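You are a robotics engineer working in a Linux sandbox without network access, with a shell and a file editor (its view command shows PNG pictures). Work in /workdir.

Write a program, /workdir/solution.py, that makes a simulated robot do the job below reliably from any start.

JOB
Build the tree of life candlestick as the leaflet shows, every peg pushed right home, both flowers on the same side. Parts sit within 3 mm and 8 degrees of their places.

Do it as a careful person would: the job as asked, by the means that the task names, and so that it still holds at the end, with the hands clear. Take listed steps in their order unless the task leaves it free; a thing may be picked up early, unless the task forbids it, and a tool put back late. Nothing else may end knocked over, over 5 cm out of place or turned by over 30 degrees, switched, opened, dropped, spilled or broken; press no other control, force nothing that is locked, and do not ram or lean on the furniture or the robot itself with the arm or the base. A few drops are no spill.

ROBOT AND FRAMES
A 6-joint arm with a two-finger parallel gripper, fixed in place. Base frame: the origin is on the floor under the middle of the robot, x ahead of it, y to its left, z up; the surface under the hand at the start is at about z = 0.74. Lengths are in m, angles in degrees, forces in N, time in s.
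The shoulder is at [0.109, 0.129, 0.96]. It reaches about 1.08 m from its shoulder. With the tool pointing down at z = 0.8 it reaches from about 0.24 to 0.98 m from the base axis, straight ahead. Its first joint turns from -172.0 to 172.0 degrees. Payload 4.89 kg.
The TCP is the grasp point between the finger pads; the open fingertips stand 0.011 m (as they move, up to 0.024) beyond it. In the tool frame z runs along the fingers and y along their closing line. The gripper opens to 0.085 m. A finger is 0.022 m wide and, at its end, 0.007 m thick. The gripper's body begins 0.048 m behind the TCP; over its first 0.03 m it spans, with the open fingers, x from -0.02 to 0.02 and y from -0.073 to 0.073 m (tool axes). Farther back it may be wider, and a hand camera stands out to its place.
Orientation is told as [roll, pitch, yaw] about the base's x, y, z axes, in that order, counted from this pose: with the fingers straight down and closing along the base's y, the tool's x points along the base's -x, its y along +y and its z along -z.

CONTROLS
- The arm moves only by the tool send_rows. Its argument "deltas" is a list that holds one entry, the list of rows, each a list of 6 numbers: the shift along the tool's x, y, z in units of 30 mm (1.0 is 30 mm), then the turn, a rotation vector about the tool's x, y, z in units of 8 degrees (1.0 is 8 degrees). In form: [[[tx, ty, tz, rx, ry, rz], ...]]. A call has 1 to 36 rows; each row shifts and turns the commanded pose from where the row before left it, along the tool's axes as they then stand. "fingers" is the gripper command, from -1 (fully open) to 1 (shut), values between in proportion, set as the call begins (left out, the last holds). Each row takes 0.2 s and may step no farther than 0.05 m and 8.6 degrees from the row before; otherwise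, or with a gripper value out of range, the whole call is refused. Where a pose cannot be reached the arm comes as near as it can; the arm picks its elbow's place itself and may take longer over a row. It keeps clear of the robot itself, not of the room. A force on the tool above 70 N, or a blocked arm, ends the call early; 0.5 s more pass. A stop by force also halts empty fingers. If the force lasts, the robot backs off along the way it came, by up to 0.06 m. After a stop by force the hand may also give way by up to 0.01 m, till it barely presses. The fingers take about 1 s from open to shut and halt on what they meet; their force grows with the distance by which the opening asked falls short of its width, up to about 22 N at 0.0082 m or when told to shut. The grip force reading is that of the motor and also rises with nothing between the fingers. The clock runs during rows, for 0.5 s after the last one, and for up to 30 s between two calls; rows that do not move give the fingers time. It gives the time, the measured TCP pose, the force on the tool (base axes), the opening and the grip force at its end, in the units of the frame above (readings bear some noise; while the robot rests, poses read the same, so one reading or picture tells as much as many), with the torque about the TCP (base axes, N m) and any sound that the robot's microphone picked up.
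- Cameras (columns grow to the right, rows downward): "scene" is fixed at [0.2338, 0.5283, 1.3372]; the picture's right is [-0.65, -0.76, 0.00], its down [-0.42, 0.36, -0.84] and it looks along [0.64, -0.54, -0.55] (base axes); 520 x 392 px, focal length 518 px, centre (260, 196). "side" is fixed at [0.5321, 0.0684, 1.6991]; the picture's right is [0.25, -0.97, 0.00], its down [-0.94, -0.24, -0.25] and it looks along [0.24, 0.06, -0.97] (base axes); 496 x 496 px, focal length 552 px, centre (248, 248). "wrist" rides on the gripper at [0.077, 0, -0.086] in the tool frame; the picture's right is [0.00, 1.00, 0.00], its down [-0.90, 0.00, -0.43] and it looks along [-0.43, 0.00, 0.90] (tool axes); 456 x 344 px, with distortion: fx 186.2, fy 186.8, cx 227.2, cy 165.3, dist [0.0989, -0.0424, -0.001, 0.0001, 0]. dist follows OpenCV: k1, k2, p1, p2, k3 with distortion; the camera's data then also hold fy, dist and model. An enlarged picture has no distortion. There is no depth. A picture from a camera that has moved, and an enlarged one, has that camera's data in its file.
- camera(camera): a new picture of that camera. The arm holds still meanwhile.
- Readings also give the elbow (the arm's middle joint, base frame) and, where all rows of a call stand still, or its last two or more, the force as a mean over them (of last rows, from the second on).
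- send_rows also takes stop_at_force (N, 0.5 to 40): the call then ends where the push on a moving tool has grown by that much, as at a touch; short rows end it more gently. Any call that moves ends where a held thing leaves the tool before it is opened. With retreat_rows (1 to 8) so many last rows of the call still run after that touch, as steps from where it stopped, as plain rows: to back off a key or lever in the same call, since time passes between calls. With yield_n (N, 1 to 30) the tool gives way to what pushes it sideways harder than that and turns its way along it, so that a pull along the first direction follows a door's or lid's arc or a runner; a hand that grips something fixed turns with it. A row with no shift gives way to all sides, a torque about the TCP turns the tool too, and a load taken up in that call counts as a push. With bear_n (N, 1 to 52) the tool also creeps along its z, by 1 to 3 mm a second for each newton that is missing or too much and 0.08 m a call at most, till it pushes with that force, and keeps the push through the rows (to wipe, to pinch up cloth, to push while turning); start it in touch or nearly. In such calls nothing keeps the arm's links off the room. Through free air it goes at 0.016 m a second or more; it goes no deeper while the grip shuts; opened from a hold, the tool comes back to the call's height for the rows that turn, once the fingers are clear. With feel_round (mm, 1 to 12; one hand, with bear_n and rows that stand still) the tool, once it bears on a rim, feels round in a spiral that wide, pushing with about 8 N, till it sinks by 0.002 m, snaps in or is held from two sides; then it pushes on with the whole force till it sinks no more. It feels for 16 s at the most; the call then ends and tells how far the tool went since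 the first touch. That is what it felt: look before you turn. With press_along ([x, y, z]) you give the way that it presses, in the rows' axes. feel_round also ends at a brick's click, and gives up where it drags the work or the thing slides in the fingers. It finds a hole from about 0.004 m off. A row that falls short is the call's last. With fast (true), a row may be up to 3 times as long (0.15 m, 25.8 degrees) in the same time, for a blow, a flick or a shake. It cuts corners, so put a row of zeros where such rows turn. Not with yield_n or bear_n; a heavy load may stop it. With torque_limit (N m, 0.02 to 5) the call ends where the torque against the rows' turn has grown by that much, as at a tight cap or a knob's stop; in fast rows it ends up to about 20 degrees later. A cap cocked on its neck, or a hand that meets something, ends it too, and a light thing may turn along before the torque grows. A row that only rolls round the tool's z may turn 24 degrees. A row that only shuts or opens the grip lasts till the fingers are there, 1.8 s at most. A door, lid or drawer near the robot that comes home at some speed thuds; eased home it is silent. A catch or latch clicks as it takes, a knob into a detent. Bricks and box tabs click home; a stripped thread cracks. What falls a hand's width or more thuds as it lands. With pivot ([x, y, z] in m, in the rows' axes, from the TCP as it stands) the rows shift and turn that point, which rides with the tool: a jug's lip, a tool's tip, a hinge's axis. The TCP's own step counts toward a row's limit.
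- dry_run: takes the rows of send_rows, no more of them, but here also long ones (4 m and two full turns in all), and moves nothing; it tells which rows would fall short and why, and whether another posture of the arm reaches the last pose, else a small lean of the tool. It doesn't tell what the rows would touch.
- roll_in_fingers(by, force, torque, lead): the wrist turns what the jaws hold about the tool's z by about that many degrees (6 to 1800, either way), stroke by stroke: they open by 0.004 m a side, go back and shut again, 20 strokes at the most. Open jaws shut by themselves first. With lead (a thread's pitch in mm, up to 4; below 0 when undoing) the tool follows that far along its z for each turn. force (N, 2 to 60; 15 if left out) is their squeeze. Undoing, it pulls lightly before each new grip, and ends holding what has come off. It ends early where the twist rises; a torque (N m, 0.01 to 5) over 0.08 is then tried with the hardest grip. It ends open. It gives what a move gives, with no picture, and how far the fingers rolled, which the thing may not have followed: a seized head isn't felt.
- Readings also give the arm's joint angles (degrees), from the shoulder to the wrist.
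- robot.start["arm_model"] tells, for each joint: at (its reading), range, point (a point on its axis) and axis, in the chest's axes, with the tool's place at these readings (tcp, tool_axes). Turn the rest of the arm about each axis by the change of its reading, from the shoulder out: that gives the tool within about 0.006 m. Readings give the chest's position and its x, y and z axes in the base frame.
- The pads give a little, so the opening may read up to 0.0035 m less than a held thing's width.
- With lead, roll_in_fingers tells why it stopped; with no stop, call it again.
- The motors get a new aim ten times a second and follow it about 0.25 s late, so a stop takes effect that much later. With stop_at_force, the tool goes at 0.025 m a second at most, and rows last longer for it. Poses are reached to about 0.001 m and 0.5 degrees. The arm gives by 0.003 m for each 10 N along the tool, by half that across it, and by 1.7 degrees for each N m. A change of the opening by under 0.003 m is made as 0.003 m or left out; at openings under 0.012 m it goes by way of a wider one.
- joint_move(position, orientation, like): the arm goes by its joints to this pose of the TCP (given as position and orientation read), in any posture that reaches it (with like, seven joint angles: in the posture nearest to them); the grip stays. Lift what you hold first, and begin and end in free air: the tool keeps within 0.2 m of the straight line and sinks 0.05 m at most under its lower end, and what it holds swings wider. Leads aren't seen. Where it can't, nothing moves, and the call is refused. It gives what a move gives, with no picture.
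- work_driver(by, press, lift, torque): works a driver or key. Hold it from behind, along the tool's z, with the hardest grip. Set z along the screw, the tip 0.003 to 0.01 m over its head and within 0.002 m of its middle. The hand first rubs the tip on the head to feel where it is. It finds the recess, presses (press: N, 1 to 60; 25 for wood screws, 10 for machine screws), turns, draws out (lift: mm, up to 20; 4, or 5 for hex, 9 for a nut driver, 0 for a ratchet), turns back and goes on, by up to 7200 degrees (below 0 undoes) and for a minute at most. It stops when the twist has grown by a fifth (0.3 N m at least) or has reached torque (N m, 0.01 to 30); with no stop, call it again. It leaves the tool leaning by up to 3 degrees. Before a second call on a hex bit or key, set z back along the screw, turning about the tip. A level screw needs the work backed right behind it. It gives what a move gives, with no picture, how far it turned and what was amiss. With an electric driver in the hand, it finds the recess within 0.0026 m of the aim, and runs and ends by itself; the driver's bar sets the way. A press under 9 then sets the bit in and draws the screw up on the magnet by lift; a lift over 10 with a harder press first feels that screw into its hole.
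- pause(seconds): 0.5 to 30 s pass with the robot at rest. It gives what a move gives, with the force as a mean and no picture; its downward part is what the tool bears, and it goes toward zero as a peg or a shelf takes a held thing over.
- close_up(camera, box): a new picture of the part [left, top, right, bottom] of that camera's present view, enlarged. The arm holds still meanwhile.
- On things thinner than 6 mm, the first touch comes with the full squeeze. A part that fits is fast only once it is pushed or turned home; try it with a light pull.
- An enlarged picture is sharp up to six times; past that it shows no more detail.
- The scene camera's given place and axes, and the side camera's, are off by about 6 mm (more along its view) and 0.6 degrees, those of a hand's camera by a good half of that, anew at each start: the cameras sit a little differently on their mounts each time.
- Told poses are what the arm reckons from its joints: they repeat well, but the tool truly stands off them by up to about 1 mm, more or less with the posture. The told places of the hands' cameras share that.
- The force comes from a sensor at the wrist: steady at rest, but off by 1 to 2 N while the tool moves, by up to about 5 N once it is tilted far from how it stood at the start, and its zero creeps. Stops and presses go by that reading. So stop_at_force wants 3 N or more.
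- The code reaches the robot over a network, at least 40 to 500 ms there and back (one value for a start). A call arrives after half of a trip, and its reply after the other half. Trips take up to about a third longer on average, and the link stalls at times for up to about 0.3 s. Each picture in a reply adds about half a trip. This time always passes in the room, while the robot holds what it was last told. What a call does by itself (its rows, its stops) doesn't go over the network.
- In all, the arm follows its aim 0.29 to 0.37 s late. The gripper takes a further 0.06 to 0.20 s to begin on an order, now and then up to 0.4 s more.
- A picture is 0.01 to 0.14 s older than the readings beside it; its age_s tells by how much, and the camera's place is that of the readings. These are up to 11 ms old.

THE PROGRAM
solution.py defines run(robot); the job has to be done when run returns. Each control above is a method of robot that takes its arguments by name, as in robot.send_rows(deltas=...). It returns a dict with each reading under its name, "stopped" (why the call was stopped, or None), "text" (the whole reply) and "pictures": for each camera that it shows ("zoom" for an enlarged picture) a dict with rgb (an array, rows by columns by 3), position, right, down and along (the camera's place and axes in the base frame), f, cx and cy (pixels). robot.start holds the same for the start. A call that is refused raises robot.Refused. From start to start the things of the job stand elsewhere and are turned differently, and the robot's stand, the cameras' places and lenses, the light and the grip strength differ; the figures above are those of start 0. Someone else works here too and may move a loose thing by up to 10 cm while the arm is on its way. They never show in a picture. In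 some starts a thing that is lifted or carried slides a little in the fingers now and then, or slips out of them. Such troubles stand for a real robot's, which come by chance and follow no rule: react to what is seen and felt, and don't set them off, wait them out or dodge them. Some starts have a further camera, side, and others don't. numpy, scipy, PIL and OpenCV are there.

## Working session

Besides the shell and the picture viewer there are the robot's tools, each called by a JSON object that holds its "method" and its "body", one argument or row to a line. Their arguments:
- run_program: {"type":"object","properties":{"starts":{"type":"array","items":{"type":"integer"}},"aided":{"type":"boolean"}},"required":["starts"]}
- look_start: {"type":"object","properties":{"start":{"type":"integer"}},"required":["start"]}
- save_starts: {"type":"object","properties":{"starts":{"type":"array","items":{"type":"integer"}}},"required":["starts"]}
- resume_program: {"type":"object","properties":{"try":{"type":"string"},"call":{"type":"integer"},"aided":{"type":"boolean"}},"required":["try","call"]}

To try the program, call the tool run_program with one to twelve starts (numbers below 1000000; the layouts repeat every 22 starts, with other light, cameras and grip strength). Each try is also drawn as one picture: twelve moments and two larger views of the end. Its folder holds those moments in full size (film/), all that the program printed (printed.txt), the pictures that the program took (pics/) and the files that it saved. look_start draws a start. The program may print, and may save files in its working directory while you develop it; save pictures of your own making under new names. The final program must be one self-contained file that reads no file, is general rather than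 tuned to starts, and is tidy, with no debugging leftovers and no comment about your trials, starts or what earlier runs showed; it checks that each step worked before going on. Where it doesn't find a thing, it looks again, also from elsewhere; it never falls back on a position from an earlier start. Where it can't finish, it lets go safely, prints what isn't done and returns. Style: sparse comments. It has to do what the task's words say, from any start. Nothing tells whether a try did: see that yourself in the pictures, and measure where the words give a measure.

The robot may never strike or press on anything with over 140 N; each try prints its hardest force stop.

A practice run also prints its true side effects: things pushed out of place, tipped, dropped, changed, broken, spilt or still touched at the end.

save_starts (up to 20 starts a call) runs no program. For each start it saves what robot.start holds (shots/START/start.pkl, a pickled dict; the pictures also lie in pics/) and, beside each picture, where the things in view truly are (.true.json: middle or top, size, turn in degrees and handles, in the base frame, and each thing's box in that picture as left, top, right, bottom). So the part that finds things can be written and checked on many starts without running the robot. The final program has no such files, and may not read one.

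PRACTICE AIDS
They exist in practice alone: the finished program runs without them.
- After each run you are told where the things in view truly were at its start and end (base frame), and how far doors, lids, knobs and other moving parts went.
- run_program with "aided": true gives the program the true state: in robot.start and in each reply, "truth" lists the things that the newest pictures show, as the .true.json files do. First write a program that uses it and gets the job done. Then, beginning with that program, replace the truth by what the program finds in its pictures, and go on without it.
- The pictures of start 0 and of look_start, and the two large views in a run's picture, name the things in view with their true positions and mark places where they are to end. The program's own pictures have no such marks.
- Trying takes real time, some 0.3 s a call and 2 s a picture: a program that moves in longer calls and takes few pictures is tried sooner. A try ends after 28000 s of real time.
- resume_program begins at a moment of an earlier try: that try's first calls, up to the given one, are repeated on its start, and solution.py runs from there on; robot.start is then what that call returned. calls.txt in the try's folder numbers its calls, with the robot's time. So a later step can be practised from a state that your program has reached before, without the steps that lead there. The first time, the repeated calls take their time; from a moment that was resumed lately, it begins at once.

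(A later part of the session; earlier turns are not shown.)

```bash
cd /workdir && cat build.sh && wc -l src/*.py dev/*.py && cat src/a_kin.py
```

```text
#!/bin/bash
cd /workdir; cat src/a_kin.py src/b_arm.py src/c_shape.py src/d_fit.py dev/dbg.py dev/x1.py "$@" > solution.py
  248 src/a_kin.py
  159 src/b_arm.py
  132 src/c_shape.py
  250 src/d_fit.py
  215 src/e_find.py
   54 dev/cal0.py
   11 dev/colour0.py
   24 dev/dbg.py
   27 dev/e1.py
   22 dev/e2.py
   31 dev/e3.py
   34 dev/e4.py
    7 dev/e5.py
   50 dev/fitshape.py
   10 dev/holes.py
   29 dev/lib.py
   59 dev/meas.py
   26 dev/shapes_param.py
    7 dev/t_find.py
   73 dev/x0.py
   60 dev/x1.py
 1528 total
"""Builds the tree of life candlestick: foot, trunk, bough, flowers, wreath, sockets, candles, bird."""
import itertools

import cv2
import numpy as np
from scipy.optimize import least_squares
from scipy.spatial.transform import Rotation

TABLE = 0.74
MM = 1e-3
EX, EY, EZ = np.eye(3)
DOWN = np.diag([-1.0, 1.0, -1.0])


class Trouble(Exception):
    """A step did not work out."""


# ---------------------------------------------------------------- poses

def pose(rot=np.eye(3), at=(0, 0, 0)):
    out = np.eye(4)
    out[:3, :3], out[:3, 3] = rot, at
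    return out


def inv(T):
    return pose(T[:3, :3].T, -T[:3, :3].T @ T[:3, 3])


def apply(T, points):
    return np.asarray(points) @ T[:3, :3].T + T[:3, 3]


def shifted(T, by):
    return pose(T[:3, :3], T[:3, 3] + by)


def unit(v):
    return v / (np.linalg.norm(v, axis=-1, keepdims=True) + 1e-12)


def turn(axis, degrees=None):
    vector = np.array(axis, float) if degrees is None else np.radians(degrees) * unit(np.array(axis, float))
    return cv2.Rodrigues(vector)[0]


def rotvec(rot):
    return Rotation.from_matrix(rot).as_rotvec()


def angle(a, b):
    return np.degrees(np.arccos(np.clip(unit(a) @ unit(b), -1, 1)))


def swing(a, b):
    """The shortest rotation that takes direction a to b."""
    axis = np.cross(a, b)
    if np.linalg.norm(axis) < 1e-9:
        axis = np.cross(a, [0.6, 0.8, 0.01])
    return turn(axis, angle(a, b))


def yaw_of(T):
    return np.degrees(np.arctan2(T[1, 0], T[0, 0]))


def upright(x, y, z, yaw=0.0):
    return pose(turn(EZ, yaw), (x, y, z))


def between(A, B, n):
    """n poses on the straight way from A to B, B included."""
    w = rotvec(A[:3, :3].T @ B[:3, :3])
    return np.array([pose(A[:3, :3] @ turn(w * s), A[:3, 3] + s * (B[:3, 3] - A[:3, 3]))
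                     for s in np.arange(1, n + 1) / n])


def gap(A, B):
    """Distance (m) and angle (degrees) between two poses."""
    cosine = (np.trace(A[:3, :3].T @ B[:3, :3]) - 1) / 2
    return np.linalg.norm(A[:3, 3] - B[:3, 3]), np.degrees(np.arccos(np.clip(cosine, -1, 1)))


# ---------------------------------------------------------------- the arm's shape

SHOULDER = np.array([0.06, 0.0, 0.96])
UPPER, FORE, SIDE, NECK, HAND = 0.425, 0.392, 0.134, 0.1, 0.242
JOINT_LOW = np.array([-160, -85, 17, -55, 25, -170])
JOINT_HIGH = np.array([160, 105, 150, 255, 155, 170])
MOUNT = pose(np.c_[EY, [-0.90283, 0, -0.43], [-0.43, 0, 0.90283]], (0.0767, 0, -0.085))


def joints_for(poses):
    """Joint angles for tool poses (n, 4, 4), and how many degrees they keep from their limits."""
    wrist = poses[:, :3, 3] - HAND * poses[:, :3, 2] - SHOULDER
    reach = np.maximum(np.hypot(wrist[:, 0], wrist[:, 1]), SIDE + 0.01)
    pan = np.arctan2(wrist[:, 1], wrist[:, 0]) - np.arcsin(SIDE / reach)
    rest = Rotation.from_euler('z', -pan[:, None]).as_matrix() @ poses[:, :3, :3] @ DOWN
    pitch = np.arctan2(rest[:, 0, 2], rest[:, 2, 2])
    roll = -np.arcsin(np.clip(rest[:, 1, 2], -1, 1))
    spin = np.arctan2(rest[:, 1, 0], rest[:, 1, 1])
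    r = np.sqrt(reach ** 2 - SIDE ** 2) - NECK * np.cos(pitch)
    z = wrist[:, 2] + NECK * np.sin(pitch)
    bend = np.arccos(np.clip((r * r + z * z - UPPER ** 2 - FORE ** 2) / (2 * UPPER * FORE), -1, 1))
    lift = np.arctan2(r, z) - np.arctan2(FORE * np.sin(bend), UPPER + FORE * np.cos(bend))
    q = np.degrees(np.c_[pan, lift, bend, lift + bend - pitch, np.pi / 2 - roll, -spin])
    return q, np.minimum(q - JOINT_LOW, JOINT_HIGH - q).min(1)


def links_for(q):
    """Tool poses and the centres of elbow and the three wrist joints for joint angles (n, 6)."""
    pan, lift, bend, nod, roll, spin = np.radians(q).T
    out, side = np.c_[np.cos(pan), np.sin(pan), 0 * pan], np.c_[-np.sin(pan), np.cos(pan), 0 * pan]

    def ray(a):
        return out * np.sin(a)[:, None] + EZ * np.cos(a)[:, None]

    pitch = lift + bend - nod
    elbow = SHOULDER + UPPER * ray(lift)
    first = elbow + FORE * ray(lift + bend)
    second = first + SIDE * side
    third = second + NECK * ray(pitch + np.pi / 2)
    rot = Rotation.from_euler('ZYX', np.c_[pan, pitch, np.pi / 2 - roll]).as_matrix()
    poses = np.tile(np.eye(4), (len(q), 1, 1))
    poses[:, :3, :3] = rot @ Rotation.from_euler('z', -spin[:, None]).as_matrix() @ DOWN
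    poses[:, :3, 3] = third + HAND * poses[:, :3, 2]
    return poses, (elbow, first, second, third)


def fingertip(width):
    """How far the fingertips stand beyond the TCP at an opening."""
    return np.sqrt(0.0575 ** 2 - (width / 2 - 0.0057) ** 2) - 0.033


def hand_balls(width):
    """The hand as balls (x, y, z, radius) in the tool frame."""
    tip, half = fingertip(width), width / 2
    balls = []
    for s in (-1, 1):
        for x, z in itertools.product((-0.009, 0, 0.009), (0.002, 0.009, 0.017, 0.026, 0.035)):
            balls += [(x, s * (half + 0.002), tip - z, 0.002), (x * 0.8, s * (half + 0.008), tip - z - 0.002, 0.003)]
        knuckle = np.array([half + 0.0255, tip - 0.051])
        chain = [(0.014, -0.0775), (half + 0.0075, tip - 0.0445), knuckle, (0.0555 + 0.08 * width, -0.063 - 0.28 * width)]
        for a, b in zip(chain, chain[1:]):
            for t, x in itertools.product((0.25, 0.5, 0.75, 1), (-0.012, 0, 0.012)):
                y, z = np.add(a, t * np.subtract(b, a))
                balls.append((x, s * y, z, 0.0075))
        balls += [(0, s * 0.02, -0.085, 0.022), (-0.043, s * 0.01, -0.088, 0.017), (-0.043, s * 0.01, -0.115, 0.017)]
    balls += [(0, 0, -0.115, 0.042), (0, 0, -0.15, 0.042), (0, 0, -0.19, 0.044), (0, 0, -0.245, 0.06),
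              (0.083, 0, -0.099, 0.023), (0.055, 0, -0.11, 0.013)]
    return np.array(balls)


def arm_balls(q):
    """The arm's forearm and wrist as ball centres (n, k, 3) and radii."""
    _, (elbow, first, second, third) = links_for(q)
    side = unit(second - first)
    centres = [first + t * (elbow - first) for t in (0.15, 0.3, 0.5)]
    centres += [first, first + 0.06 * side, second, second + 0.35 * (second - third), (second + third) / 2]
    return np.stack(centres, 1), np.array([0.045] * 3 + [0.062, 0.05, 0.052, 0.045, 0.045])


class Box:
    """An obstacle: a box whose edges along its z are rounded."""

    def __init__(self, T, half, rounding=0.0):
        self.T, self.half, self.rounding = T, np.asarray(half, float), rounding

    def distance(self, points):
        d = np.abs((points - self.T[:3, 3]) @ self.T[:3, :3]) - self.half
        x, y = d[..., 0] + self.rounding, d[..., 1] + self.rounding
        flat = np.hypot(np.maximum(x, 0), np.maximum(y, 0)) + np.minimum(np.maximum(x, y), 0) - self.rounding
        return np.hypot(np.maximum(flat, 0), np.maximum(d[..., 2], 0)) + np.minimum(np.maximum(flat, d[..., 2]), 0)

    def hides(self, points, eye):
        """Which points lie in or behind the box for an eye."""
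        start = (eye - self.T[:3, 3]) @ self.T[:3, :3]
        way = (points - eye) @ self.T[:3, :3] + 1e-12
        half = self.half - np.array([0.1, 0.1, 0]) * self.rounding
        near, far = (-np.sign(way) * half - start) / way, (np.sign(way) * half - start) / way
        return (near.max(1) < np.minimum(far.min(1), 1)) & (far.min(1) > 0)


def clearance(poses, balls, boxes, enough=0.05):
    """For each tool pose the least distance of hand and arm from the table and the obstacles."""
    poses = np.asarray(poses).reshape(-1, 4, 4)
    arm, radii = arm_balls(joints_for(poses)[0])
    hand = balls[:, :3] @ poses[:, :3, :3].transpose(0, 2, 1) + poses[:, None, :3, 3]
    least = np.full(len(poses), enough)
    for centres, radii in ((hand, balls[:, 3]), (arm, radii + 0.01)):
        least = np.minimum(least, (centres[..., 2] - radii).min(1) - TABLE)
        middle = centres.mean(1)
        spread = (np.linalg.norm(centres - middle[:, None], axis=2) + radii).max(1)
        for box in boxes:
            near = (box.distance(middle) - spread < least) & (least > -0.004)
            if near.any():
                least[near] = np.minimum(least[near], (box.distance(centres[near]) - radii).min(1))
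    return least


def joint_path(stops):
    """Closely spaced tool poses through the given ones, even in the joints."""
    q = joints_for(np.array(stops))[0]
    parts = []
    for a, b, A, B in zip(q, q[1:], stops, stops[1:]):
        n = int(max(np.abs(b - a).max() / 3, gap(A, B)[0] / 0.012)) + 1
        parts.append(links_for(a + (b - a) * np.arange(1, n + 1)[:, None] / n)[0])
    return np.concatenate(parts)


def find_path(A, B, balls, boxes, margin=0.02):
    """Tool poses of a free way from A to B; only near its ends may it pass closer than the margin."""
    ends, slack = clearance([A, B], balls, boxes), joints_for(np.array([A, B]))[1]
    if ends[1] < -0.001 or slack[1] < -4:
        return None

    def asides(T):
        inward = -unit((T[:3, 3] - SHOULDER) * [1, 1, 0])
        ways = [h * EZ + r * inward - b * T[:3, 2] for h in (0, 0.04, 0.09, 0.15, 0.22)
                for r in (0, 0.05, 0.12) for b in (0, 0.06)]
        found = np.array([shifted(T, w) for w in ways])
        return found[(joints_for(found)[1] > 0) | (np.arange(len(found)) == 0)]

    def free(path):
        if joints_for(path)[1].min() < min(0, *slack) - 1:
            return False
        need = np.full(len(path), margin)
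        for T, room in zip((A, B), ends):
            away = np.linalg.norm(path[:, :3, 3] - T[:3, 3], axis=1)
            away += 0.05 * np.linalg.norm(path[:, :3, :3] - T[:3, :3], axis=(1, 2))
            need = np.minimum(need, min(room, margin) - 0.002 + 0.12 * away)
        return all(np.all(clearance(path[k::3], balls, boxes) >= need[k::3]) for k in range(min(3, len(path))))

    def straight(P, Q):
        return between(P, Q, int(gap(P, Q)[0] / 0.008) + 1)

    outs = [(gap(A, P)[0], P) for P in asides(A) if free(straight(A, P))]
    ins = [(gap(B, Q)[0], Q) for Q in asides(B) if free(straight(Q, B))]
    pairs = sorted(itertools.product(outs, ins),
                   key=lambda p: p[0][0] + p[1][0] + gap(p[0][1], p[1][1])[0] - 0.6 * min(p[0][1][2, 3], p[1][1][2, 3]))
    hub = pose(DOWN, (0.6, 0.05, 1.12))
    for via in ([], [hub]):
        for (_, P), (_, Q) in pairs[:12] + pairs[12::5]:
            middle = joint_path([P] + via + [Q])
            if free(middle):
                return [straight(A, P), middle, straight(Q, B)]
    return None
```

```bash
cd /workdir && cat src/b_arm.py src/c_shape.py
```

```text
# ---------------------------------------------------------------- pictures

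class View:
    """A wrist picture with the camera's and the tool's pose, the opening and what was held."""

    def __init__(self, data, mount_error=np.eye(4), width=0.085, load=None):
        self.rgb = np.ascontiguousarray(data['rgb'][..., :3])
        u, _, v = np.linalg.svd(np.c_[data['right'], data['down'], data['along']])
        self.told = pose(u @ v, data['position'])
        self.tool, self.camera = self.told @ inv(MOUNT), self.told @ mount_error
        self.width, self.load = width, load
        self.colours = self.clear = None
        self.f = np.array([data['f'], data.get('fy', data['f'])])
        self.centre = np.array([data['cx'], data['cy']]) - 0.5
        self.dist = np.array(data.get('dist', np.zeros(5)), float)
        self.size = np.array(self.rgb.shape[1::-1])

    @property
    def eye(self):
        return self.camera[:3, 3]

    def holds(self, T):
        return self.load is not None and gap(self.tool @ self.load[1], T)[0] < 0.02

    def project(self, points):
        local = (np.asarray(points) - self.eye) @ self.camera[:3, :3]
        xy = local[..., :2] / np.maximum(local[..., 2:], 1e-3)
        if self.dist.any():
            k1, k2, p1, p2 = self.dist[:4]
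            x, y = xy[..., :1], xy[..., 1:]
            r2 = np.minimum(x * x + y * y, 2.6)
            xy = xy * (1 + k1 * r2 + k2 * r2 * r2) + 2 * xy * (p1 * y + p2 * x) + r2 * [p2, p1]
        return xy * self.f + self.centre

    def rays(self, pixels):
        pixels = np.asarray(pixels, float).reshape(-1, 2)
        xy = (pixels - self.centre) / self.f
        if self.dist.any():
            xy = cv2.undistortPoints(xy[:, None], np.eye(3), self.dist)[:, 0]
        return unit(np.c_[xy, np.ones(len(xy))] @ self.camera[:3, :3].T)

    def on_level(self, pixels, z):
        rays = self.rays(pixels)
        return self.eye + rays * ((z - self.eye[2]) / np.minimum(rays[:, 2], -1e-3))[:, None]

    def inside(self, pixels, border=0):
        return np.all((pixels >= border) & (pixels <= self.size - 1 - border), axis=-1)


# ---------------------------------------------------------------- the robot

class Arm:
    """Moves the tool, keeps track of its commanded pose, and takes pictures."""

    def __init__(self, robot):
        self.robot, self.last = robot, robot.start
        self.mount_error = np.eye(4)
        self.lens = robot.start['pictures']['wrist']
        self.aim = View(self.lens, self.mount_error).tool
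        self.bias = self.aim[:3, 3] - self.last['position']
        self.opening, self.load = 0.085, None

    @property
    def at(self):
        rot = Rotation.from_euler('xyz', self.last['orientation'], degrees=True).as_matrix()
        return pose(rot @ DOWN, self.last['position'] + self.bias)

    @property
    def width(self):
        return self.last['grip_width']

    @property
    def force(self):
        return np.array(self.last.get('mean force', self.last['wrist_force']), float)

    def follow(self, poses, rest=0, **options):
        """Sends one row for each pose; tells whether all of them ran."""
        poses = list(poses) + [poses[-1] if len(poses) else self.aim] * rest
        for first in range(0, len(poses), 36):
            rows = []
            for T in poses[first:first + 36]:
                step = inv(self.aim) @ T
                rows.append(np.r_[step[:3, 3] / 0.03, np.degrees(rotvec(step[:3, :3])) / 8].round(5).tolist())
                self.aim = T
            self.last = self.robot.send_rows(deltas=[rows], **options)
            if self.last['stopped'] or 'out of reach' in self.last['text']:
                self.aim = self.at
                return False
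        return True

    def line(self, T, step=0.02, rest=0, **options):
        length, degrees = gap(self.aim, T)
        return self.follow(between(self.aim, T, int(max(length / step, degrees / 6)) + 1), rest, **options)

    def travel(self, legs, step=0.04):
        """Runs along a planned way, thinned out to rows and slower at its ends."""
        rows, last, goal = [], self.aim, legs[-1][-1]
        start = last
        for leg in legs:
            for T, after in zip(leg, list(leg[1:]) + [None]):
                pace = min(step, 0.016 + 0.5 * min(gap(T, start)[0], gap(T, goal)[0]))
                length, degrees = gap(last, T if after is None else after)
                if (after is None and (length > 1e-5 or degrees > 1e-2)) or length > pace or degrees > 8:
                    length, degrees = gap(last, T)
                    rows += list(between(last, T, int(max(length / 0.048, degrees / 8.4)) + 1))
                    last = T
        return self.follow(rows, rest=1)

    def fingers(self, width, rest=1):
        self.opening = width
        self.follow([], rest=rest, fingers=float(np.clip(1 - 2 * width / 0.085, -1, 1)))

    def _seen(self, data):
        view = View(data, self.mount_error, self.width, self.load)
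        self.bias = view.tool[:3, 3] - self.last['position']
        return view

    def _zoom(self, low, high):
        box = np.r_[low, high].round().astype(int).tolist()
        return self.robot.close_up(camera='wrist', box=box)['pictures']['zoom']

    def picture(self):
        return self._seen(self.robot.camera(camera='wrist')['pictures']['wrist'])

    def close_up(self, points, border=0.15):
        """An enlarged picture that holds the points."""
        lens = View(self.lens, self.mount_error)
        lens.camera = self.at @ MOUNT @ self.mount_error
        pixels = lens.project(points)
        low, high = pixels.min(0), pixels.max(0)
        half = lens.size / 2 * np.clip(((high - low) * (1 + 2 * border) / lens.size).max(), 1 / 6, 1)
        middle = np.clip((low + high) / 2, half, lens.size - half)
        return self._seen(self._zoom(middle - half, middle + half))

    def panorama(self):
        """One large picture, joined from enlarged ones."""
        size = np.array(self.lens['rgb'].shape[1::-1])
        corners = [size * [x, y] for y in (0, 0.33) for x in (0, 0.32, 0.64)]
        tiles = [self._zoom(corner, corner + 0.36 * size) for corner in corners]
        f = tiles[1]['f']
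        lows = np.array([-np.array([t['cx'], t['cy']]) * f / t['f'] for t in tiles])
        highs = lows + [np.array(t['rgb'].shape[1::-1]) * f / t['f'] for t in tiles]
        origin, span = lows.min(0), tuple((highs.max(0) - lows.min(0)).astype(int))
        total = np.zeros((span[1], span[0], 4), np.float32)
        for tile, low in zip(tiles, lows):
            k = f / tile['f']
            warp = np.c_[k * np.eye(2), low - origin + (k - 1) / 2]
            layers = np.dstack([tile['rgb'][..., :3], np.ones(tile['rgb'].shape[:2])]).astype(np.float32)
            total += cv2.warpAffine(layers, warp, span)
        rgb = (total[..., :3] / np.maximum(total[..., 3:], 1e-3)).round().astype(np.uint8)
        return self._seen(dict(tiles[1], rgb=rgb, cx=-origin[0], cy=-origin[1]))


def looking_at(point, yaw, lean, distance, off_axis=8.0):
    """The tool pose whose camera sees a point just clear of the fingers."""
    rot = turn(EZ, yaw) @ turn(EY, -lean) @ DOWN
    return pose(rot, point - rot @ (MOUNT[:3, 3] + distance * turn(EY, off_axis) @ MOUNT[:3, 2]))


# ---------------------------------------------------------------- the parts
# A shape is a list of convex pieces, each the hull of balls (x, y, z, radius), written in mm.
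# A part's origin is the middle of its underside; z runs up its peg, x along its wide side.

def ring(radius, z, x=0.0, n=32):
    a = np.arange(n) * 2 * np.pi / n
    return np.c_[x + radius * np.cos(a), radius * np.sin(a), z + 0 * a, 0 * a]


def lathe(profile, x=0.0):
    return np.vstack([ring(r, z, x) for r, z in profile])


def post(radius, low, high, edge):
    return lathe([(radius - edge, low), (radius - 0.3 * edge, low + 0.3 * edge), (radius, low + edge),
                  (radius, high - edge), (radius - 0.3 * edge, high - 0.3 * edge), (radius - edge, high)])


def brick(a, b, low, high, edge=0.0):
    corners = itertools.product((edge - a, a - edge), (edge - b, b - edge), (low + edge, high - edge))
    return np.array([(*c, edge) for c in corners])


def egg(centre, radii):
    rim = np.array([(np.cos(a) * np.cos(b), np.sin(a) * np.cos(b), np.sin(b))
                    for a in np.arange(12) * np.pi / 6 for b in np.arange(-2, 3) * np.pi / 4])
    rim = np.unique((rim * (np.array(radii) - min(radii))).round(3), axis=0)
    return np.c_[rim + centre, np.full(len(rim), min(radii))]


def rod(*balls):
    return np.array(balls, float)


def bough_half(s):
    return [post(11.4, -8.6, 8.6, 4.4)[:, [0, 2, 1, 3]] + [s * 36.1, 0, 12.9, 0],
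            rod((s * 12, 0, 11.3, 7), (s * 36, 0, 11.3, 7)), rod((s * 36, 0, 11.3, 7), (s * 55.3, 0, 14.7, 7)),
            rod((s * 55.3, 0, 14.7, 7), (s * 65.8, 0, 22.5, 7)),
            lathe([(5.8, 19.2), (10.8, 23.2), (10.8, 41.7), (9.3, 43.2)], s * 65.9)]


class Kind:
    """What is known of a sort of part.

    bulk: boxes round it, as (x, half length, half width, low, high, rounding)
    tint: the two ends of its colours and their scatter
    fold: how often it looks the same in a turn about z, 0 if it is round
    rests: how it can lie, as turns about x and y
    grips: (x, z, closing line or None for any level one, width, cost)
    """

    def __init__(self, name, pieces, bulk, tint, fold, rests, grips=()):
        self.name, self.tint, self.fold, self.grips = name, tint, fold, grips
        self.pieces = [p * MM for p in pieces]
        self.bulk = np.array(bulk, float) * MM
        self.rests = [turn(EX, a) @ turn(EY, b) for a, b in rests]
        self.middle = EZ * self.bulk[:, 4].max() / 2
        self.corners = np.vstack([brick(a, b, low, high)[:, :3] + x * EX for x, a, b, low, high, _ in self.bulk])
        self.radius = np.linalg.norm(self.corners - self.middle, axis=1).max()
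        self.pale = tint[2] < 0.05
        dice, inner = np.random.default_rng(0), []
        for piece in self.pieces:
            centre = piece[:, :3].mean(0)
            size = (np.ptp(piece[:, :3], axis=0) + 2 * piece[0, 3]).prod() ** 0.5
            a, b = piece[dice.integers(len(piece), size=(2, int(size * 3e4) + 1))]
            points = a[:, :3] + dice.beta(0.4, 0.4, (len(a), 1)) * (b - a)[:, :3]
            points += a[:, 3:] * unit(dice.normal(size=points.shape))
            inner.append(points + 1.2 * MM * unit(centre - points))
        self.inner = dice.permutation(np.vstack(inner))[:120]

    def boxes(self, T):
        return [Box(T @ pose(at=(x, 0, (low + high) / 2)), (a, b, (high - low) / 2), rounding)
                for x, a, b, low, high, rounding in self.bulk]

    def balls(self, T):
        out = []
        for x, a, b, low, high, _ in self.bulk:
            r = min(a, b, (high - low) / 2)
            spans = [np.linspace(u + r, v - r, int((v - u - 2 * r) / r + 1.9))
                     for u, v in ((x - a, x + a), (-b, b), (low, high))]
            out += [(*apply(T, c), r) for c in itertools.product(*spans)]
        return np.array(out)

    def lowest(self, T):
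        points = np.vstack(self.pieces)
        return (apply(T, points[:, :3])[:, 2] - points[:, 3]).min()

    def lying(self, rot, x, y, level):
        """The pose in which it rests on a level with its middle over x, y."""
        at = [x, y, 0] - rot @ self.middle
        return pose(rot, (at[0], at[1], level - self.lowest(pose(rot))))


HOOP = ring(32.1, 0, n=24)[:, [0, 2, 1, 3]] + [0, 0, 51.4, 6]
FOOT = Kind('foot', [lathe([(53, 0), (54, 1), (54, 6.8), (52.5, 8.3), (29, 21)]), lathe([(29, 21), (20.6, 30)])],
            [(0, 54, 54, 0, 14, 54), (0, 42, 42, 0, 21, 42), (0, 29, 29, 0, 30, 29)],
            ((-0.4, 0.48), (-1.0, 1.0), 0.19), 0, [(0, 0)])
TRUNK = Kind('trunk', [brick(9.9, 7, 0, 20, 1), brick(15, 9.9, 16.1, 75.9, 3.8), brick(5.85, 5.85, 70, 122.2, 1.2)],
             [(0, 10, 7, 0, 16, 0), (0, 15, 10, 16, 76, 0), (0, 6, 6, 76, 123, 0)],
             ((0.47, -0.28), (0.7, -0.65), 0.1), 2, [(0, 0), (90, 0), (0, 90)],
             [(0, 68, EY, 20, 0), (0, 68, EX, 30, 1), (0, 52, EY, 20, 0), (0, 52, EX, 30, 1),
              (0, 100, EY, 12, 3), (0, 100, EX, 12, 3)])
BOUGH = Kind('bough', [brick(15.9, 11.1, 0, 24.1, 2.5)] + bough_half(1) + bough_half(-1),
             [(0, 16, 11, 0, 24, 0), (0, 62, 8.5, 1, 24, 0), (66, 11, 11, 14, 44, 11), (-66, 11, 11, 14, 44, 11)],
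             ((-0.42, -0.42), (-0.9, -1.0), 0.2), 2, [(0, 0), (90, 0), (180, 0)],
             [(0, 13, EY, 22, 0), (36, 13, EY, 16, 3), (-36, 13, EY, 16, 3), (66, 36, None, 22, 5), (-66, 36, None, 22, 5),
              (0, 12, EZ, 24, 6)])
WREATH = Kind('wreath', [brick(11.9, 11, 0, 23.9, 2.5), post(8.6, 77.9, 94, 1.5)]
              + [HOOP[[k - 1, k]] for k in range(24)],
              [(0, 12, 11, 0, 24, 0), (0, 38, 6, 34, 69, 0), (0, 30, 6, 19, 84, 0), (0, 8.5, 8.5, 78, 95, 8.5)],
              ((0.24, -0.85), (0.4, -2.4), 0.17), 2, [(0, 0), (90, 0)],
              [(0, 51.4, EX, 76, 0), (0, 86, EY, 17, 5), (0, 12, EY, 22, 4), (0, 10, EX, 24, 4)])
FLOWER = Kind('flower', [post(3.7, 0, 20, 0.8), rod((0, 0, 23, 4.5))]
              + [egg(c[:3], (4.8, 4.8, 5.5)) for c in ring(8.1, 20.6, n=6)],
              [(0, 4, 4, 0, 15, 4), (0, 13, 13, 15, 28, 13)],
              ((0.64, 0.26), (1.2, 0.55), 0.13), 6, [(0, 0), (180, 0), (64, 0), (0, 64), (90, 0), (0, 90)],
              [(0, 21.5, None, 26, 0), (0, 18, None, 26, 2)])
SOCKET = Kind('socket', [post(4.9, 0, 12, 0.8), lathe([(7.6, 8.5), (12.9, 14), (12.9, 24.4), (11.7, 25.6)])],
              [(0, 5, 5, 0, 9, 5), (0, 13, 13, 9, 26, 13)],
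              ((0.9, -0.1), (2.2, -0.12), 0.17), 0, [(0, 0), (180, 0), (90, 0), (55, 0)],
              [(0, 20, None, 26, 0), (0, 16.5, None, 26, 2)])
CANDLE = Kind('candle', [lathe([(6.5, 0), (6.5, 54.3), (1.6, 60.5)])], [(0, 6.5, 6.5, 0, 62, 6.5)],
              ((0.01, -0.1), (0.11, -0.27), 0.017), 0, [(0, 0), (90, 0)],
              [(0, 38, None, 13, 0), (0, 48, None, 13, 1)])
BIRD = Kind('bird', [post(4, 0, 10, 0.8), post(7, 8.1, 14.1, 1.2), egg((-0.2, 0, 19.1), (13.7, 7.3, 8.8)),
                     rod((-10, 0, 29.8, 5.9)), rod((-8, 0, 21.1, 5.5), (-10, 0, 27.8, 4.5)),
                     rod((9.2, 0, 21.7, 3.8), (18.9, 0, 28.5, 2.5))],
            [(0, 4, 4, 0, 8, 4), (0, 14, 8, 8, 28, 4), (2, 19, 6, 22, 36, 0)],
            ((-0.02, 0.04), (0.03, -0.05), 0.045), 1, [(0, 0), (80, 0), (-80, 0), (105, 0), (-105, 0)],
            [(0, 20, EY, 16, 0), (2.5, 28, EX, 39, 5)])
```

```bash
cd /workdir && cat src/d_fit.py
```

```text
# ---------------------------------------------------------------- colours

WOOD = np.float32([0.13, -0.23])


class Colours:
    """A picture's colours as tints (log red and log blue over green), counted from white."""
    white = np.zeros(2, np.float32)

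    def __init__(self, rgb):
        self.smooth = cv2.GaussianBlur(rgb.astype(np.float32), (0, 0), 0.8)
        self.tint = tints(self.smooth) - self.white
        off = self.tint[::3, ::3].reshape(-1, 2) - WOOD
        off = off[np.linalg.norm(off, axis=1) < 0.05]
        if len(off) > 500:
            across = unit(WOOD[::-1] * np.float32([1, -1]))
            self.tint -= np.median(off @ across) * across
        self.known = {}

    def like(self, tint):
        """From 0 to 1, how near each pixel is to a range of tints."""
        if tint not in self.known:
            start, way = np.float32(tint[0]), np.float32(tint[1]) - np.float32(tint[0])
            off = self.tint - start
            off -= np.clip(off @ way / (way @ way), 0, 1)[..., None] * way
            self.known[tint] = np.clip(2 - np.hypot(off[..., 0], off[..., 1]) / tint[2], 0, 1)
        return self.known[tint]


def tints(rgb):
    logs = np.log(rgb + 6)
    return logs[..., [0, 2]] - logs[..., 1:2]


def colours(view):
    if view.colours is None:
        view.colours = Colours(view.rgb)
    return view.colours


# ---------------------------------------------------------------- fitting shapes to pictures

CIRCLE = ring(1.004, 0, n=24)[:, :2]


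def hulls(pieces, T, view):
    """Each piece's outline in a view, as pixels and as points in the part's frame."""
    eye = apply(inv(T), view.eye)
    out = []
    for piece in pieces:
        points = piece[:, :3]
        if piece[0, 3] > 0:
            ray = unit(points - eye)
            u = unit(ray @ [[0, -0.8, 0.5], [0.8, 0, -0.33], [-0.5, 0.33, 0]])
            axes = np.stack([u, np.cross(ray, u)], 1) * piece[:, 3, None, None]
            points = (points[:, None] + CIRCLE @ axes).reshape(-1, 3)
        pixels = view.project(apply(T, points))
        corners = cv2.convexHull(pixels.astype(np.float32), returnPoints=False)[:, 0]
        out.append((pixels[corners], points[corners]))
    return out


def paint(outlines, size):
    mask = np.zeros(size[::-1], np.uint8)
    for pixels, _ in outlines:
        cv2.fillConvexPoly(mask, (np.clip(pixels, -4e3, 4e3) * 16).round().astype(np.int32), 1, shift=4)
    return mask


def sample(image, pixels):
    flat = np.asarray(pixels, np.float32).reshape(-1, 2)
    rows = np.vstack([flat, np.zeros((1024 - len(flat) % 1024, 2), np.float32)]).reshape(-1, 1024, 2)
    out = cv2.remap(image, rows, None, cv2.INTER_LINEAR, borderMode=cv2.BORDER_REPLICATE)
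    return out.reshape(-1, *image.shape[2:])[:len(flat)].reshape(pixels.shape[:-1] + image.shape[2:])


def hand_boxes(view):
    """The hand as boxes, for what it hides from its camera."""
    tip, half = fingertip(view.width), view.width / 2
    blocks = np.array([[(-0.012, half - 0.0005, tip - 0.04), (0.012, half + 0.013, tip + 0.001)],
                       [(-0.016, half, tip - 0.06), (0.016, half + 0.034, tip - 0.035)],
                       [(-0.021, half * 0.6, -0.09), (0.021, 0.075, tip - 0.048)],
                       [(-0.02, -0.001, -0.12), (0.022, 0.04, -0.048)]])
    return [Box(view.tool @ pose(at=(low + high) / 2 * [1, s, 1]), (high - low) / 2) for low, high in blocks for s in (1, -1)]


def hidden(points, view, boxes):
    return np.any([box.hides(points, view.eye) for box in hand_boxes(view) + boxes], axis=0)


def silhouette(pieces, T, view, boxes, count=200):
    """Evenly spaced points of a part's visible outer outline, and their outward normals in the picture."""
    outlines = hulls(pieces, T, view)
    mask = paint(outlines, view.size)
    spacing = max(1.5, np.sqrt(cv2.countNonZero(mask)) * 6 / count)
    points, normals = [], []
    for pixels, corners in outlines:
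        sides = np.roll(pixels, -1, 0) - pixels
        run = np.r_[0, np.cumsum(np.linalg.norm(sides, axis=1))]
        at = np.arange(spacing / 2, run[-1], max(spacing, run[-1] / 600))
        k = np.searchsorted(run, at) - 1
        share = ((at - run[k]) / (run[k + 1] - run[k]))[:, None]
        points.append(corners[k] * (1 - share) + np.roll(corners, -1, 0)[k] * share)
        normals.append(unit(sides[k, ::-1] * [1, -1]))
    points, normals = apply(T, np.vstack(points)), np.vstack(normals)
    pixels = view.project(points)
    good = view.inside(pixels, 4)
    good &= (sample(mask, pixels + 1.7 * normals) == 0) & (sample(mask, pixels + 3.5 * normals) == 0)
    points, normals = points[good], normals[good]
    good = ~hidden(points, view, boxes)
    return points[good], normals[good]


def edges(view, kind, pixels, normals, reach):
    """For each outline point, how far along its normal the part's edge lies, and how plain that edge is."""
    step = max(0.7, reach / 12)
    half = int(np.ceil(reach / step)) + 3
    t = np.arange(-half, half + 1) * step
    at = pixels[:, None] + t[:, None] * normals[:, None]
    like, rgb = sample(colours(view).like(kind.tint), at), sample(colours(view).smooth, at)

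    def window(values, first):
        return (values[:, first:first + 2 * half - 5] + values[:, first + 1:first + 2 * half - 4]) / 2

    jump = window(np.log(rgb + 6), 1) - window(np.log(rgb + 6), 4)
    contrast = np.linalg.norm(jump - 0.6 * jump.mean(2, keepdims=True), axis=2)
    if kind.pale:
        plain = (0.4 + 0.6 * window(like, 0)) * (1.3 - 0.5 * window(like, 5)) * np.tanh(contrast / 0.09)
    else:
        plain = window(like, 0) * (1 - window(like, 5) + 0.6 * np.tanh(contrast / 0.25))
    best, rows = np.argmax(plain - 0.2 * (t[3:-3] / reach) ** 2, 1), np.arange(len(pixels))
    across = rgb[rows[:, None], best[:, None] + np.arange(7)]
    span = across[:, 0] - across[:, -1]
    share = np.einsum('nkc,nc->nk', across - across[:, -1:], span) / ((span ** 2).sum(1)[:, None] + 1e-6)
    return t[best + 3] + (np.clip(share, 0, 1).sum(1) - 3.5) * step, plain[rows, best]


def spread(shift, tilt, frame=np.eye(3)):
    """Stiffness of a belief, from its spreads along (mm) and about (degrees) a frame's axes."""
    out = np.zeros((6, 6))
    out[:3, :3] = frame @ np.diag(1 / (np.ones(3) * shift * MM) ** 2) @ frame.T
    out[3:, 3:] = frame @ np.diag(1 / np.radians(np.ones(3) * tilt) ** 2) @ frame.T
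    return out


def fit(kind, start, views, stiffness, boxes=(), reaches=(3, 2, 1.3, 1, 0.8), belief=None):
    """Moves a part onto its outlines, past the boxes; gives its pose and the share of outline that is met."""
    T, belief = start.copy(), start if belief is None else belief
    met, blocking = 0.0, []
    for view in views:
        way = view.eye + np.linspace(0, 1, 30)[:, None] * (apply(T, kind.middle) - view.eye)
        blocking.append([box for box in boxes if box.distance(way).min() < kind.radius + 0.015]
                        + ([] if view.load is None or view.load[0] is kind and view.holds(start)
                           else view.load[0].boxes(view.tool @ view.load[1])))
    for reach in reaches:
        centre = apply(T, kind.middle)
        slopes, misses, weights, hits = [], [], [], []
        for view, near in zip(views, blocking):
            points, normals = silhouette(kind.pieces, T, view, near)
            if len(points) < 8:
                continue
            pixels = view.project(points)
            slope = np.stack([((view.project(points + 1e-4 * e) - pixels) * normals).sum(1) for e in np.eye(3)], 1) / 1e-4
            scale = np.median(np.linalg.norm(slope, axis=1))
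            offsets, plain = edges(view, kind, pixels, normals, max(reach * MM * scale, 1.5))
            noise = np.hypot(0.22 * MM, 0.35 / scale)
            slopes.append(np.c_[slope, np.cross(points - centre, slope)] / scale / noise)
            misses.append(offsets / scale / noise)
            weights.append(np.clip((plain - 0.2) / 0.4, 0, 1) * min(1, 30 / len(points)))
            hits.append((plain > 0.3) & (np.abs(offsets) < 0.6 * MM * scale + 0.5))
        if not slopes:
            return T, 0.0
        slopes, misses, weights = np.vstack(slopes), np.concatenate(misses), np.concatenate(weights)
        met = np.concatenate(hits).mean()
        drift = np.r_[centre - apply(belief, kind.middle), rotvec(T[:3, :3] @ belief[:3, :3].T)]
        move = np.zeros(6)
        for soft in (2.5, 1.5, 1.2):
            w = weights / (1 + ((misses - slopes @ move) / (soft * reach)) ** 2) ** 2
            move = np.linalg.solve(slopes.T @ (slopes * w[:, None]) + stiffness, slopes.T @ (w * misses) - stiffness @ drift)
        T = pose(turn(move[3:]), centre + move[:3]) @ pose(at=-centre) @ T
    return T, met


# ---------------------------------------------------------------- the foot's dots

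DOTS = ring(44.4, 12.8, n=12)[:, :3] * MM


def white_dots(view):
    """The pixels of the light dots that lie within blue."""
    shade = colours(view)
    blue = cv2.morphologyEx((shade.like(FOOT.tint) > 0.5).astype(np.uint8), cv2.MORPH_CLOSE, np.ones((3, 3)))
    count, labels, stats, _ = cv2.connectedComponentsWithStats(1 - blue)
    found = []
    for k in range(1, count):
        if 8 < stats[k, 4] < 1500:
            spot = cv2.dilate((labels == k).astype(np.uint8), np.ones((5, 5))) > 0
            red = shade.smooth[..., 0][spot]
            low, high = np.percentile(red, [10, 80])
            if high > 2 * low + 10:
                weight = np.clip((red - low) / (high - low), 0, 1)
                found.append(np.argwhere(spot)[:, ::-1].T @ weight / weight.sum())
    return np.array(found).reshape(-1, 2)


def match_dots(view, foot, within):
    """Pixels of the dots that are seen near their places, with the numbers of those dots."""
    pixels = white_dots(view)
    if not len(pixels):
        return pixels, np.zeros(0, int)
    places = apply(foot, DOTS)
    apart = np.linalg.norm(view.on_level(pixels, places[0, 2])[:, None] - places, axis=2)
    numbers = apart.argmin(1)
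    facing = unit(apply(foot, DOTS * [1, 1, 0])[numbers] - foot[:3, 3]) * 0.48 + 0.88 * EZ
    good = (apart.min(1) < within) & ((unit(view.eye - places[numbers]) * facing).sum(1) > 0.35)
    return pixels[good], numbers[good]


def foot_in(view, near, boxes):
    """The pose of the bare foot: its outline gives the place, dots and hole the yaw."""
    T, met = fit(FOOT, near, [view], spread((30, 30, 4), 0.02), boxes, (15, 10, 6, 3, 1.5, 1))
    around = view.on_level(white_dots(view), T[2, 3] + DOTS[0, 2]) - T[:3, 3]
    around = around[np.abs(np.hypot(around[:, 0], around[:, 1]) - DOTS[0, 0]) < 2.5 * MM]
    if met < 0.6 or len(around) < 6:
        return None
    phase = np.degrees(np.angle(np.exp(12j * np.arctan2(around[:, 1], around[:, 0])).sum())) / 12
    grid = np.array(list(itertools.product(np.linspace(-12, 12, 25), np.linspace(-12, 12, 25), [30]))) * MM
    hole = (np.abs(grid[:, 0]) < 0.0104) & (np.abs(grid[:, 1]) < 0.0074)
    options = [upright(*T[:3, 3], phase + 30 * k) for k in range(6)]
    blue = colours(view).smooth[..., 2]
    return min(options, key=lambda F: np.corrcoef(sample(blue, view.project(apply(F, grid))), hole)[0, 1])


def mount_from_dots(sights, foot):
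    """The camera's true seat on the hand and the foot's pose, from (view, pixels, numbers)."""
    def unpack(x):
        return pose(turn(x[3:6] * 0.01), x[:3] * MM), upright(*(foot[:3, 3] + x[6:9] * MM), yaw_of(foot) + x[9])

    def misses(x):
        error, F = unpack(x)
        out = []
        for view, pixels, numbers in sights:
            view.camera = view.told @ error
            out.append((view.project(apply(F, DOTS[numbers])) - pixels).ravel() / view.f[0] * 0.25 / MM)
        return np.r_[np.concatenate(out) / 0.4, x[:3] / 5, x[3:6], x[8] / 0.4]

    result = least_squares(misses, np.zeros(10), loss='soft_l1')
    return (*unpack(result.x), np.sqrt(np.mean(misses(result.x)[:-7] ** 2)) * 0.4)
```

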